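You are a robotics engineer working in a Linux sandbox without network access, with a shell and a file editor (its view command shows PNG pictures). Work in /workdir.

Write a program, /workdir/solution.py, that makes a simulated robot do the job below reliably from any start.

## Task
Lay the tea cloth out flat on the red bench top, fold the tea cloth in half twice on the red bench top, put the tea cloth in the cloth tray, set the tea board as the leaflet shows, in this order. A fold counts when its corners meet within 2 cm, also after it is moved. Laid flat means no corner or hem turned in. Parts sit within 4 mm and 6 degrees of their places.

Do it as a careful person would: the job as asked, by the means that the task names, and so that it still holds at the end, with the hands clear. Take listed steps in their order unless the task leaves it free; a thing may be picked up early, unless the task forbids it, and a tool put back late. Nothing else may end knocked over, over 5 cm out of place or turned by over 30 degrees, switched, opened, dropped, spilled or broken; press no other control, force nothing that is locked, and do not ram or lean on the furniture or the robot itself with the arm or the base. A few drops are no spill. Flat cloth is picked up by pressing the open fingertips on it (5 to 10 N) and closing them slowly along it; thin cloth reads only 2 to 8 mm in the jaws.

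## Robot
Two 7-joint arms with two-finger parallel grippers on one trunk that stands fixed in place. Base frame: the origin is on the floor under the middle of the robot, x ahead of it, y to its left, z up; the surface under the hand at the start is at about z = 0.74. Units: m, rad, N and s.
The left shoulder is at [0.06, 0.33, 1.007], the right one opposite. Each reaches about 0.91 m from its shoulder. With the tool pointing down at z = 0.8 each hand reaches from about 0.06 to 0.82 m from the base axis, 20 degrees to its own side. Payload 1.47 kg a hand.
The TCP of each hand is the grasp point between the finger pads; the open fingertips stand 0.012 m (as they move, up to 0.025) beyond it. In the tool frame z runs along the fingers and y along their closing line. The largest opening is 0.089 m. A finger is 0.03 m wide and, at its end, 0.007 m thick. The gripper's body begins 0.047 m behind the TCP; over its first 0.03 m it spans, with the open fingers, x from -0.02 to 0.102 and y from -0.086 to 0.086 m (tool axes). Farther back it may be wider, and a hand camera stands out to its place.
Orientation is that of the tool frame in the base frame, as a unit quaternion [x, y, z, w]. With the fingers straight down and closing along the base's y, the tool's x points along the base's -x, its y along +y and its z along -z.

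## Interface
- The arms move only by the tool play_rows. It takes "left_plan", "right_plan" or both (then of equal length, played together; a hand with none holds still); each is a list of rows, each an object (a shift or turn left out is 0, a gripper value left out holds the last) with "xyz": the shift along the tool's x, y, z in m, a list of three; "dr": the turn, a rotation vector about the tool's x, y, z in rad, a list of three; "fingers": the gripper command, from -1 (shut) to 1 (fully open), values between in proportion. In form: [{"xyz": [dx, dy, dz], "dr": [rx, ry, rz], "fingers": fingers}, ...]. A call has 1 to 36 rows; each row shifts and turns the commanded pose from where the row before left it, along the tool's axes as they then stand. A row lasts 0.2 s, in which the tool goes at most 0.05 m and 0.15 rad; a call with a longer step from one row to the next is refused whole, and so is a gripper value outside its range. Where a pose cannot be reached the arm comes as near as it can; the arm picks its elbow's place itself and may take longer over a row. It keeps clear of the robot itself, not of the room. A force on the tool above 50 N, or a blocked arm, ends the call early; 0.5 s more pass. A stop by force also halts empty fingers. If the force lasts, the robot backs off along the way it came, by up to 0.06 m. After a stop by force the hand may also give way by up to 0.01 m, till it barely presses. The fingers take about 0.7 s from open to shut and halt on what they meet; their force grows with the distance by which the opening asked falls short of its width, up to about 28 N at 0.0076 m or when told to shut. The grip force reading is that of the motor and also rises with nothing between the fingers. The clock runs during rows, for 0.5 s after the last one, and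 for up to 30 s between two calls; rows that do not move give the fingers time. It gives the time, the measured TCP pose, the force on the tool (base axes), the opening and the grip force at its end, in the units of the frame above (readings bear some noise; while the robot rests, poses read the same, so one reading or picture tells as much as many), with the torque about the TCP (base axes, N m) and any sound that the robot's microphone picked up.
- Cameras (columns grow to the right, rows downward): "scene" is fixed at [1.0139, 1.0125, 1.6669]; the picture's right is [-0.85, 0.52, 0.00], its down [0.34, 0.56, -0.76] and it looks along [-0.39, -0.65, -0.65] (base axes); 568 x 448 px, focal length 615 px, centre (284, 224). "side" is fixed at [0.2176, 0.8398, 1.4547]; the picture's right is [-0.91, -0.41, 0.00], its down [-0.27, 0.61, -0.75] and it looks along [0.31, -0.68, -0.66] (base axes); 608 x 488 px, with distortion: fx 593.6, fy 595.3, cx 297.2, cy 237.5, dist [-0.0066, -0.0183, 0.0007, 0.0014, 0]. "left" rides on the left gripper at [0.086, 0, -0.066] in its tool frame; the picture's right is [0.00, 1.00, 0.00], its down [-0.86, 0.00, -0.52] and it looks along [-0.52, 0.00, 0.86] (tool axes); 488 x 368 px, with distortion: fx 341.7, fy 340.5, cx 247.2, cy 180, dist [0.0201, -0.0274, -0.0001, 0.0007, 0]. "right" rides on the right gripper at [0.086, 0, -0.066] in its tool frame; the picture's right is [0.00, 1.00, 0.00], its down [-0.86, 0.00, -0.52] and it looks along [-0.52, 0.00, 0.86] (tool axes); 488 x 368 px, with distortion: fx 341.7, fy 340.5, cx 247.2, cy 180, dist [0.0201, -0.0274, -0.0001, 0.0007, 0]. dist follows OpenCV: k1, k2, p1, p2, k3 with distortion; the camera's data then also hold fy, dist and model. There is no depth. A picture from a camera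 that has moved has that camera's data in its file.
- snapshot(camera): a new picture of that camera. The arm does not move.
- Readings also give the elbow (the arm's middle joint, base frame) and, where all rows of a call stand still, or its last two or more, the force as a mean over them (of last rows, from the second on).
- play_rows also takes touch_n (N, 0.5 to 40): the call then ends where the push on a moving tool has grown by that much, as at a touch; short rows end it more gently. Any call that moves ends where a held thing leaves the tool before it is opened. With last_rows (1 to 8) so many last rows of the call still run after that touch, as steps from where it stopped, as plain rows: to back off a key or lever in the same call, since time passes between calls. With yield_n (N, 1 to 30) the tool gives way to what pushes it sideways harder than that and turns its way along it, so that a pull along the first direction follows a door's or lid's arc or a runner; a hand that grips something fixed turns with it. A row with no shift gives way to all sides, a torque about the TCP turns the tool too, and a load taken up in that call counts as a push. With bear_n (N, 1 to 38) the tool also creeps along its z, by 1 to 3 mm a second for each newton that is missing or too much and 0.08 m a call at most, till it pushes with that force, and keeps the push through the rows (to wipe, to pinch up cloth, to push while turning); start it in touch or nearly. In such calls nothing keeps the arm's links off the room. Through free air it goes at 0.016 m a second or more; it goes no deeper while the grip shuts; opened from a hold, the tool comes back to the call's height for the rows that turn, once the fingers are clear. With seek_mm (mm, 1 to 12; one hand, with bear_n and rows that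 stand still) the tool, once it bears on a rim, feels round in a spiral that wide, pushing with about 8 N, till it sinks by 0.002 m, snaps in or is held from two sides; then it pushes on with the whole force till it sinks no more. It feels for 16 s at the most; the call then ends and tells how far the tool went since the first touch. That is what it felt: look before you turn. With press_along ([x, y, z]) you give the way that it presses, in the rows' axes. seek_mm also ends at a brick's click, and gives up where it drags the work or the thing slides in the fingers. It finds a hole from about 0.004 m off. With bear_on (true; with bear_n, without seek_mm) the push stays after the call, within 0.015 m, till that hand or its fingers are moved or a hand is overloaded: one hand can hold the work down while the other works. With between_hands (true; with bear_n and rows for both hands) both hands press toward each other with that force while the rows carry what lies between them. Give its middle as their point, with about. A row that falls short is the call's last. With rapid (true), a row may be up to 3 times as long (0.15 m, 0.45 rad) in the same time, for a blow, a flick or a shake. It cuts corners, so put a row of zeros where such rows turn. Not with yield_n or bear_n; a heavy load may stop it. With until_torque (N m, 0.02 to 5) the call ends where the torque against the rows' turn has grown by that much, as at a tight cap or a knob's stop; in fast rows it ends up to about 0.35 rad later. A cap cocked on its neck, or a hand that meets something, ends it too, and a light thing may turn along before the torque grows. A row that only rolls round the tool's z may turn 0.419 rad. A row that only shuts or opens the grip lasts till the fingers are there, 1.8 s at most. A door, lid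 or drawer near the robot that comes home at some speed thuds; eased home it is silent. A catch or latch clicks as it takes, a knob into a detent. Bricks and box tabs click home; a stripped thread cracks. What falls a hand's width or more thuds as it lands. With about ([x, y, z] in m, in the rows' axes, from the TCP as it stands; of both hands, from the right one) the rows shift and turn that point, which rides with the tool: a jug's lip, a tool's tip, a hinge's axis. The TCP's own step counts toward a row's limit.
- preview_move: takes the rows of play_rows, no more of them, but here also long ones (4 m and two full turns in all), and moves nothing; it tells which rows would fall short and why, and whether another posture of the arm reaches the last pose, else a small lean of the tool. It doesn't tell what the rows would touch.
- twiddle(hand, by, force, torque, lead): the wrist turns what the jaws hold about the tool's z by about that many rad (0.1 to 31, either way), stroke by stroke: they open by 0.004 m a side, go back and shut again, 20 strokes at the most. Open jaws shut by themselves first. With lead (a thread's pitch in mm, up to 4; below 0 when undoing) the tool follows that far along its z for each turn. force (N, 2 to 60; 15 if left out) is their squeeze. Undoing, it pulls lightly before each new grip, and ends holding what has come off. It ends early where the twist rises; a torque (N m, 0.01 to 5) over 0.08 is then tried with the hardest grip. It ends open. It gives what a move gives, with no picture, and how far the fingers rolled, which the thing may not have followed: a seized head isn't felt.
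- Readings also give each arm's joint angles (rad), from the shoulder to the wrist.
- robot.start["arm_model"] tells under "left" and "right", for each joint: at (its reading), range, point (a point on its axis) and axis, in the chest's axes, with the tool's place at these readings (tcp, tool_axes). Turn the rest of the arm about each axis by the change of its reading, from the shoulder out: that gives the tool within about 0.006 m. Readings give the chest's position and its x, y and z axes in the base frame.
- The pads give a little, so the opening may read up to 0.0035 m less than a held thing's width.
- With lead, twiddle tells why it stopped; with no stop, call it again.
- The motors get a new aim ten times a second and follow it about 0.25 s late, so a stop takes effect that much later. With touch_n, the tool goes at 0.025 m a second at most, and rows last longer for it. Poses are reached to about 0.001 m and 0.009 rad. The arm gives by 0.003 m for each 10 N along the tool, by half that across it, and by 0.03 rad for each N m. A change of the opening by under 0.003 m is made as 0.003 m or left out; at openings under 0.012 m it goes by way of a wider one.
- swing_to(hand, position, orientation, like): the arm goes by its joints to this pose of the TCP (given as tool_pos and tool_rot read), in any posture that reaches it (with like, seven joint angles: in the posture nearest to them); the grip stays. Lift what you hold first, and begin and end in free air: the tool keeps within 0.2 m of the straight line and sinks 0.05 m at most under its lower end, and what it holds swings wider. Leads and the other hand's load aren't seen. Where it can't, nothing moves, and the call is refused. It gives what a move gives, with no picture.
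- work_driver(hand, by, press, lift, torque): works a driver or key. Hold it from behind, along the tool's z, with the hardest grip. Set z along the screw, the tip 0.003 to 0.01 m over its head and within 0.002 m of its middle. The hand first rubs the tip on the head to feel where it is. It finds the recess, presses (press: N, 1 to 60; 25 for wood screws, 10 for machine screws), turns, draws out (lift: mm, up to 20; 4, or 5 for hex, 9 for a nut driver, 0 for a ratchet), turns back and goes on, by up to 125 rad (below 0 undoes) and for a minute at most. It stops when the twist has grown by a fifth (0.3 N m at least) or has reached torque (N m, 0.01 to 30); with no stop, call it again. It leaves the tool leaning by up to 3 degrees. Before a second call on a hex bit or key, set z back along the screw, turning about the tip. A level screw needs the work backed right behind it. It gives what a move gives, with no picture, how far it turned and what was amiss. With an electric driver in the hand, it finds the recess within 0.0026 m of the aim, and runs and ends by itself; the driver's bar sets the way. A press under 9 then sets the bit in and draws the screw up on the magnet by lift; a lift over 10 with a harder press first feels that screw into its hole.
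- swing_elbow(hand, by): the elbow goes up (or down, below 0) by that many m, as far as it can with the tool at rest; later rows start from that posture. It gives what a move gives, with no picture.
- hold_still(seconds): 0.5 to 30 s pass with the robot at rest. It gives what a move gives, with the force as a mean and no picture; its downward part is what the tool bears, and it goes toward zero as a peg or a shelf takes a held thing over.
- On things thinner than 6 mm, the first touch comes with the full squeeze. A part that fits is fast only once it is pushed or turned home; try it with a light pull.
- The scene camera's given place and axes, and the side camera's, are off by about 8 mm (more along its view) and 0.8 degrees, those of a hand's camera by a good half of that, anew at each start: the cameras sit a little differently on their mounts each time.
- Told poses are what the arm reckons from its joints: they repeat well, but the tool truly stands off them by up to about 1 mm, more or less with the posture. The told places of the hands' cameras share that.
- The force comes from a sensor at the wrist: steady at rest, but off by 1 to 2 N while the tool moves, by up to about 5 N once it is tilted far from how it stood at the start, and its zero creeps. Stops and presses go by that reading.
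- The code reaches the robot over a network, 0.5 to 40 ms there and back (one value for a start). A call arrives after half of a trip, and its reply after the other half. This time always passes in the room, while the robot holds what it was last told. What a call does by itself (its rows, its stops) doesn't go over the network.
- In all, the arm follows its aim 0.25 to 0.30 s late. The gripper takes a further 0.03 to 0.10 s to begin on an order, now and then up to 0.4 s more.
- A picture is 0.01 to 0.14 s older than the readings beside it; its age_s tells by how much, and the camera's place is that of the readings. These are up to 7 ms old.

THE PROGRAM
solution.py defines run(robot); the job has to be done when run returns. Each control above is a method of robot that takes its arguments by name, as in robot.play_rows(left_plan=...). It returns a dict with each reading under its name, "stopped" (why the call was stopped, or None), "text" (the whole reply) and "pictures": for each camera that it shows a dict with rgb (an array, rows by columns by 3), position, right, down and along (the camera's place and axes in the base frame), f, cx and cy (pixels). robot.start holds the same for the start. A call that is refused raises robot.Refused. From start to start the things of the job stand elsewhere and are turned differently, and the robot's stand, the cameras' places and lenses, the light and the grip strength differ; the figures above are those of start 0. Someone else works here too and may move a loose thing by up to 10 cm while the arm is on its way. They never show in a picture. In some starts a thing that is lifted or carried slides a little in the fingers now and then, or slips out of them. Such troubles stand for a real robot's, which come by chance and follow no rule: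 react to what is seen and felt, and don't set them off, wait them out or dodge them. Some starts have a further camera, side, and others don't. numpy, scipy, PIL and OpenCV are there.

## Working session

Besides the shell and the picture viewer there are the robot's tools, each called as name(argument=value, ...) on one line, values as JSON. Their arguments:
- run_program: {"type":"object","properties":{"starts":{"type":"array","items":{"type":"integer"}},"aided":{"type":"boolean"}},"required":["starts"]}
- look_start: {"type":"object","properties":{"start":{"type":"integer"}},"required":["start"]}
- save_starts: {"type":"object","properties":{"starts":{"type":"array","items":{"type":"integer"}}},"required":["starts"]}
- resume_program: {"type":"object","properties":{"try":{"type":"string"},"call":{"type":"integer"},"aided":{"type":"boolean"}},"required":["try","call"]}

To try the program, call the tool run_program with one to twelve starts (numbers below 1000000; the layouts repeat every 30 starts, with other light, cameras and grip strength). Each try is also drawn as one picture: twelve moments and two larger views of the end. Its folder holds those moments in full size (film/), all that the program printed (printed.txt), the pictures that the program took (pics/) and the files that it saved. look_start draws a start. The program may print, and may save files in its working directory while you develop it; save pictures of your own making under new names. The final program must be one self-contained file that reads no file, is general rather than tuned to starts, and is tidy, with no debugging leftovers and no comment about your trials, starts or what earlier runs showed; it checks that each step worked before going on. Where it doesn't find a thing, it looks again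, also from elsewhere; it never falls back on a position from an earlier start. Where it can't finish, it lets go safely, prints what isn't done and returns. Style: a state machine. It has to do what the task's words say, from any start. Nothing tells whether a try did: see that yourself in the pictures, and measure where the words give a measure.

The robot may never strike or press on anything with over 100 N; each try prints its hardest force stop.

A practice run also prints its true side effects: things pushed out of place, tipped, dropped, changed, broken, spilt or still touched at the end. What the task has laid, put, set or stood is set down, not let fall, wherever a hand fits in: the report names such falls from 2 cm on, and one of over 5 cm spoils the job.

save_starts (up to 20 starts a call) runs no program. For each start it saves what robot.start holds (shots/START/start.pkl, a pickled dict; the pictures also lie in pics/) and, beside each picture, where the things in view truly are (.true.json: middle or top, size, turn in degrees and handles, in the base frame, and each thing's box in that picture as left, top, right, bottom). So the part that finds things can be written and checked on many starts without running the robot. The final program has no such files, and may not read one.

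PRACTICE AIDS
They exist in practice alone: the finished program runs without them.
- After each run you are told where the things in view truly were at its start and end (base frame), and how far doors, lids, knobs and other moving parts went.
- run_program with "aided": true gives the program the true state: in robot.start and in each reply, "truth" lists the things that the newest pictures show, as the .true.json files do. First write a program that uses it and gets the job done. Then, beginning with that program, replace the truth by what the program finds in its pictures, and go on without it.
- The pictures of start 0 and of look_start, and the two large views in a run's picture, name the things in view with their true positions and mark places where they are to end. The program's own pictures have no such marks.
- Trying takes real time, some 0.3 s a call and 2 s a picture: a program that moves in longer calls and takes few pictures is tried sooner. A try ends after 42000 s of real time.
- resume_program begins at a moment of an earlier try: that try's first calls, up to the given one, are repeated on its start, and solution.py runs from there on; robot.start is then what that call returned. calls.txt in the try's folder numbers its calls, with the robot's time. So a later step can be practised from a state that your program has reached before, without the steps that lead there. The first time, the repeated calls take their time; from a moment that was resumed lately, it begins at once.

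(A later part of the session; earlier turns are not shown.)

```bash
cd /workdir && ls dev && cat dev/variant.txt && wc -l dev/*.py
```

```text
base0.py
e1.py
e10.py
e11.py
e12.py
e13.py
e14.py
e15.py
e16.py
e17.py
e18.py
e19.py
e2.py
e20.py
e21.py
e22.py
e23.py
e24.py
e25.py
e3.py
e4.py
e5.py
e6.py
e7.py
e8.py
e9.py
head.py
last.sh
lay.py
m_arm.py
m_cloth.py
m_geo.py
m_view.py
mk.sh
mock.py
mont.py
names.py
osh.sh
rows.sh
show.sh
t1.py
t2.py
tipshow.py
variant.txt
vis0.py
x_cloth.py
x_dbg.py
x_truth.py
0
   130 dev/base0.py
    20 dev/e1.py
    17 dev/e10.py
    51 dev/e11.py
    29 dev/e12.py
    24 dev/e13.py
    21 dev/e14.py
    19 dev/e15.py
    16 dev/e16.py
    31 dev/e17.py
    18 dev/e18.py
    19 dev/e19.py
    24 dev/e2.py
    25 dev/e20.py
    28 dev/e21.py
    30 dev/e22.py
    39 dev/e23.py
    10 dev/e24.py
    40 dev/e25.py
    21 dev/e3.py
    35 dev/e4.py
    32 dev/e5.py
    37 dev/e6.py
    46 dev/e7.py
    41 dev/e8.py
    45 dev/e9.py
     9 dev/head.py
    29 dev/lay.py
    97 dev/m_arm.py
   488 dev/m_cloth.py
   113 dev/m_geo.py
    98 dev/m_view.py
    47 dev/mock.py
    18 dev/mont.py
    11 dev/names.py
    22 dev/t1.py
    15 dev/t2.py
    18 dev/tipshow.py
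    38 dev/vis0.py
   265 dev/x_cloth.py
    64 dev/x_dbg.py
    78 dev/x_truth.py
  2258 total
```

```bash
cd /workdir && cat dev/m_geo.py dev/m_arm.py
```

```text
PI = np.pi
HANDS = ("left", "right")
OTHER = {"left": "right", "right": "left"}
SIDE = {"left": 1.0, "right": -1.0}
SHOULDER = {"left": np.array([0.06, 0.33, 1.007]), "right": np.array([0.06, -0.33, 1.007])}
BENCH_Z = 0.74
OPEN = 0.089
CAMERA_AT = np.array([0.086, 0.0, -0.066])
CAMERA_AXES = np.array([[0, 1, 0], [-0.855, 0, -0.518], [-0.518, 0, 0.855]]).T
CAMERA_TILT = 0.545
HAND_BALLS = np.array([  # x, y, z in the tool frame and radius
    [0, 0, 0.005, 0.022], [0, 0.03, -0.055, 0.04], [0, -0.03, -0.055, 0.04], [0, 0, -0.11, 0.058],
    [-0.03, 0, -0.11, 0.035], [0.088, 0, -0.072, 0.03], [0, 0, -0.18, 0.05], [0, 0, -0.25, 0.06]])


class Trouble(Exception):
    """A step did not come out as it should."""


def wrap(angle):
    return (angle + PI) % (2 * PI) - PI


def norm(v):
    return np.linalg.norm(v, axis=-1)


def unit(v):
    return np.asarray(v, float) / max(norm(v), 1e-12)


def heading(angle):
    return np.array([np.cos(angle), np.sin(angle)])


def angle_of(v):
    return float(np.arctan2(v[1], v[0]))


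def across(v):
    return np.array([-v[1], v[0]])


def above(xy, height):
    return np.array([xy[0], xy[1], BENCH_Z + height])


def tip_length(width):
    """How far the fingertips stand beyond the TCP at an opening."""
    return np.sqrt(0.055 ** 2 - (width / 2 - 0.009) ** 2) - 0.030


def finger_command(width):
    return float(np.clip(2 * width / OPEN - 1, -1, 1))


# A pose is [x, y, z, yaw, lean x, lean y]. The hand's camera looks along the yaw, the
# jaws close across it, and the lean is the way in which the fingers tip from straight down.

def rotation(pose):
    lean = Rot.from_rotvec([pose[5], -pose[4], 0]).as_matrix()
    return lean @ Rot.from_euler("z", pose[3]).as_matrix() @ np.diag([-1.0, 1.0, -1.0])


def easy_yaw(hand, point):
    """The yaw at which the last joint stands in the middle of its range."""
    return angle_of(point[:2] - SHOULDER[hand][:2]) + PI


def twist(hand, point, yaw):
    return wrap(yaw - easy_yaw(hand, point))


def wrist_distance(hand, pose):
    z = rotation(pose)[:, 2]
    flange = pose[:3] - 0.2467 * z - SHOULDER[hand]
    return norm(flange - 0.076 * unit(flange - z * (flange @ z)))


def pose_at(hand, point, yaw, lean=(0, 0), beyond=0.0):
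    """The pose with the spot `beyond` the TCP at a point, leaning outward if the reach needs it."""
    point = np.asarray(point, float)
    outward = unit(point[:2] - SHOULDER[hand][:2])
    for extra in np.arange(0, 0.9, 0.01):
        pose = np.r_[point, yaw, np.add(lean, extra * outward)]
        pose[:3] -= beyond * rotation(pose)[:, 2]
        if wrist_distance(hand, pose) < 0.636:
            break
    return pose


def view_pose(target, distance, yaw, tilt=CAMERA_TILT, hand=None):
    """The pose that aims a hand's camera at a target. The full tilt looks straight down;
    with the hand named, it looks as much more from the shoulder's side as the reach needs."""
    for extra in np.arange(0, 0.9, 0.02):
        pose = np.r_[0, 0, 0, yaw, -tilt * heading(yaw) + (extra * unit(target[:2] - SHOULDER[hand][:2]) if hand else 0)]
        pose[:3] = target - rotation(pose) @ (CAMERA_AT + distance * CAMERA_AXES[:, 2])
        if not hand or wrist_distance(hand, pose) < 0.63:
            break
    return pose


def hand_balls(hand, pose):
    R = rotation(pose)
    centres = pose[:3] + HAND_BALLS[:, :3] @ R.T
    inward = unit(SHOULDER[hand] - centres[-1])
    centres = np.vstack([centres, centres[-1] + 0.076 * unit(inward - R[:, 2] * (inward @ R[:, 2]))])
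    return centres, np.r_[HAND_BALLS[:, 3], 0.06]


def hand_gap(left, right):
    (a, ra), (b, rb) = hand_balls("left", left), hand_balls("right", right)
    return (norm(a[:, None] - b[None]) - ra[:, None] - rb[None]).min()
class Arms:
    """Moves both arms through lists of poses and keeps the last readings."""

    def __init__(self, robot):
        self.robot = robot
        self.last = robot.start
        self.mounts = {hand: np.zeros(6) for hand in HANDS}

    def pose(self, hand):
        R = Rot.from_quat(self.last[hand + "_tool_rot"]).as_matrix()
        lean = unit(R[:2, 2]) * np.arctan2(norm(R[:2, 2]), -R[2, 2])
        level = Rot.from_rotvec([lean[1], -lean[0], 0]).as_matrix().T @ R
        return np.r_[self.last[hand + "_tool_pos"], angle_of(-level[:, 0]), lean]

    def width(self, hand):
        return self.last[hand + "_width"]

    def tip(self, hand):
        pose = self.pose(hand)
        return pose[:3] + tip_length(self.width(hand)) * rotation(pose)[:, 2]

    def force(self, hand):
        return np.array(self.last.get(hand + "_mean force", self.last[hand + "_ft_force"]))

    def play(self, plans, **options):
        self.last = self.robot.play_rows(**{hand + "_plan": rows for hand, rows in plans.items()}, **options)
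        return self.last["stopped"]

    def rows(self, ways, step, turn):
        tracks = {}
        for hand, way in ways.items():
            track = np.vstack([self.pose(hand), way])
            track[:, 3] = [easy_yaw(hand, p) + twist(hand, p, p[3]) for p in track]
            tracks[hand] = track
        legs = np.diff(np.array(list(tracks.values())), axis=1)
        counts = np.ceil(np.maximum(norm(legs[..., :3]) / step, norm(legs[..., 3:]) / turn).max(0) + 1e-6).astype(int)
        plans = {}
        for hand, track in tracks.items():
            poses = np.vstack([track[:1]] + [np.linspace(track[i], track[i + 1], n + 1)[1:] for i, n in enumerate(counts)])
            turns = [rotation(p) for p in poses]
            plans[hand] = [{"xyz": (turns[i].T @ (poses[i + 1, :3] - poses[i, :3])).tolist(),
                            "dr": Rot.from_matrix(turns[i].T @ turns[i + 1]).as_rotvec().tolist()}
                           for i in range(len(poses) - 1)]
        return plans

    def move(self, ways, step=0.045, turn=0.13, width=None, **options):
        """Takes each hand through its poses. Returns why it stopped if options allow a stop."""
        ways = {hand: np.atleast_2d(way) for hand, way in ways.items()}
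        plans = self.rows(ways, step, turn)
        if width is not None:
            for rows in plans.values():
                rows[0]["fingers"] = finger_command(width)
        for first in range(0, len(next(iter(plans.values()))), 36):
            stopped = self.play({hand: rows[first:first + 36] for hand, rows in plans.items()}, **options)
            if stopped and options:
                return stopped
            if stopped:
                raise Trouble("a move was stopped: " + str(stopped))
        for hand, way in ways.items():
            if norm(self.pose(hand)[:3] - way[-1, :3]) > 0.015:
                log("SHORT", hand, way[-1], self.pose(hand), self.last[hand + "_joint angles"])
                raise Trouble("the %s hand fell short" % hand)
        return None

    def shift(self, hands, by, **options):
        return self.move({hand: self.pose(hand) + np.r_[by, 0, 0, 0] for hand in hands}, **options)

    def grip(self, hands, width):
        self.play({hand: [{"fingers": finger_command(width)}] for hand in hands})

    def wait(self, seconds):
        self.last = self.robot.hold_still(seconds=seconds)

    def swing(self, hand, pose):
        """Goes to a pose by the joints, into the posture with the elbow up and the wrist untwisted."""
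        bearing = easy_yaw(hand, pose) - PI
        like = [-SIDE[hand] * bearing, -0.3, 0, 2.0, 0, 1.4, 0]
        self.last = self.robot.swing_to(hand=hand, position=pose[:3].tolist(), like=like,
                                        orientation=Rot.from_matrix(rotation(pose)).as_quat().tolist())

    def view(self, hand):
        self.shot = self.robot.snapshot(camera=hand)
        view = View(self.shot["pictures"][hand], self.width(hand), self.mounts[hand])
        view.hide(*self.balls(OTHER[hand]))
        return view

    def balls(self, hand):
        """Balls that cover an arm as it stands."""
        centres, radii = hand_balls(hand, self.pose(hand))
        elbow = np.array(self.last[hand + "_elbow"])
        links = np.vstack([np.linspace(centres[-1], elbow, 7)[1:], np.linspace(elbow, SHOULDER[hand], 5)[1:]])
        return np.vstack([centres, links]), np.r_[radii, np.full(len(links), 0.065)]

    def clearance(self, hand, pose):
        """The gap that a hand would have to the other arm."""
        (a, ra), (b, rb) = hand_balls(hand, pose), self.balls(OTHER[hand])
        return (norm(a[:, None] - b[None]) - ra[:, None] - rb[None]).min()
```

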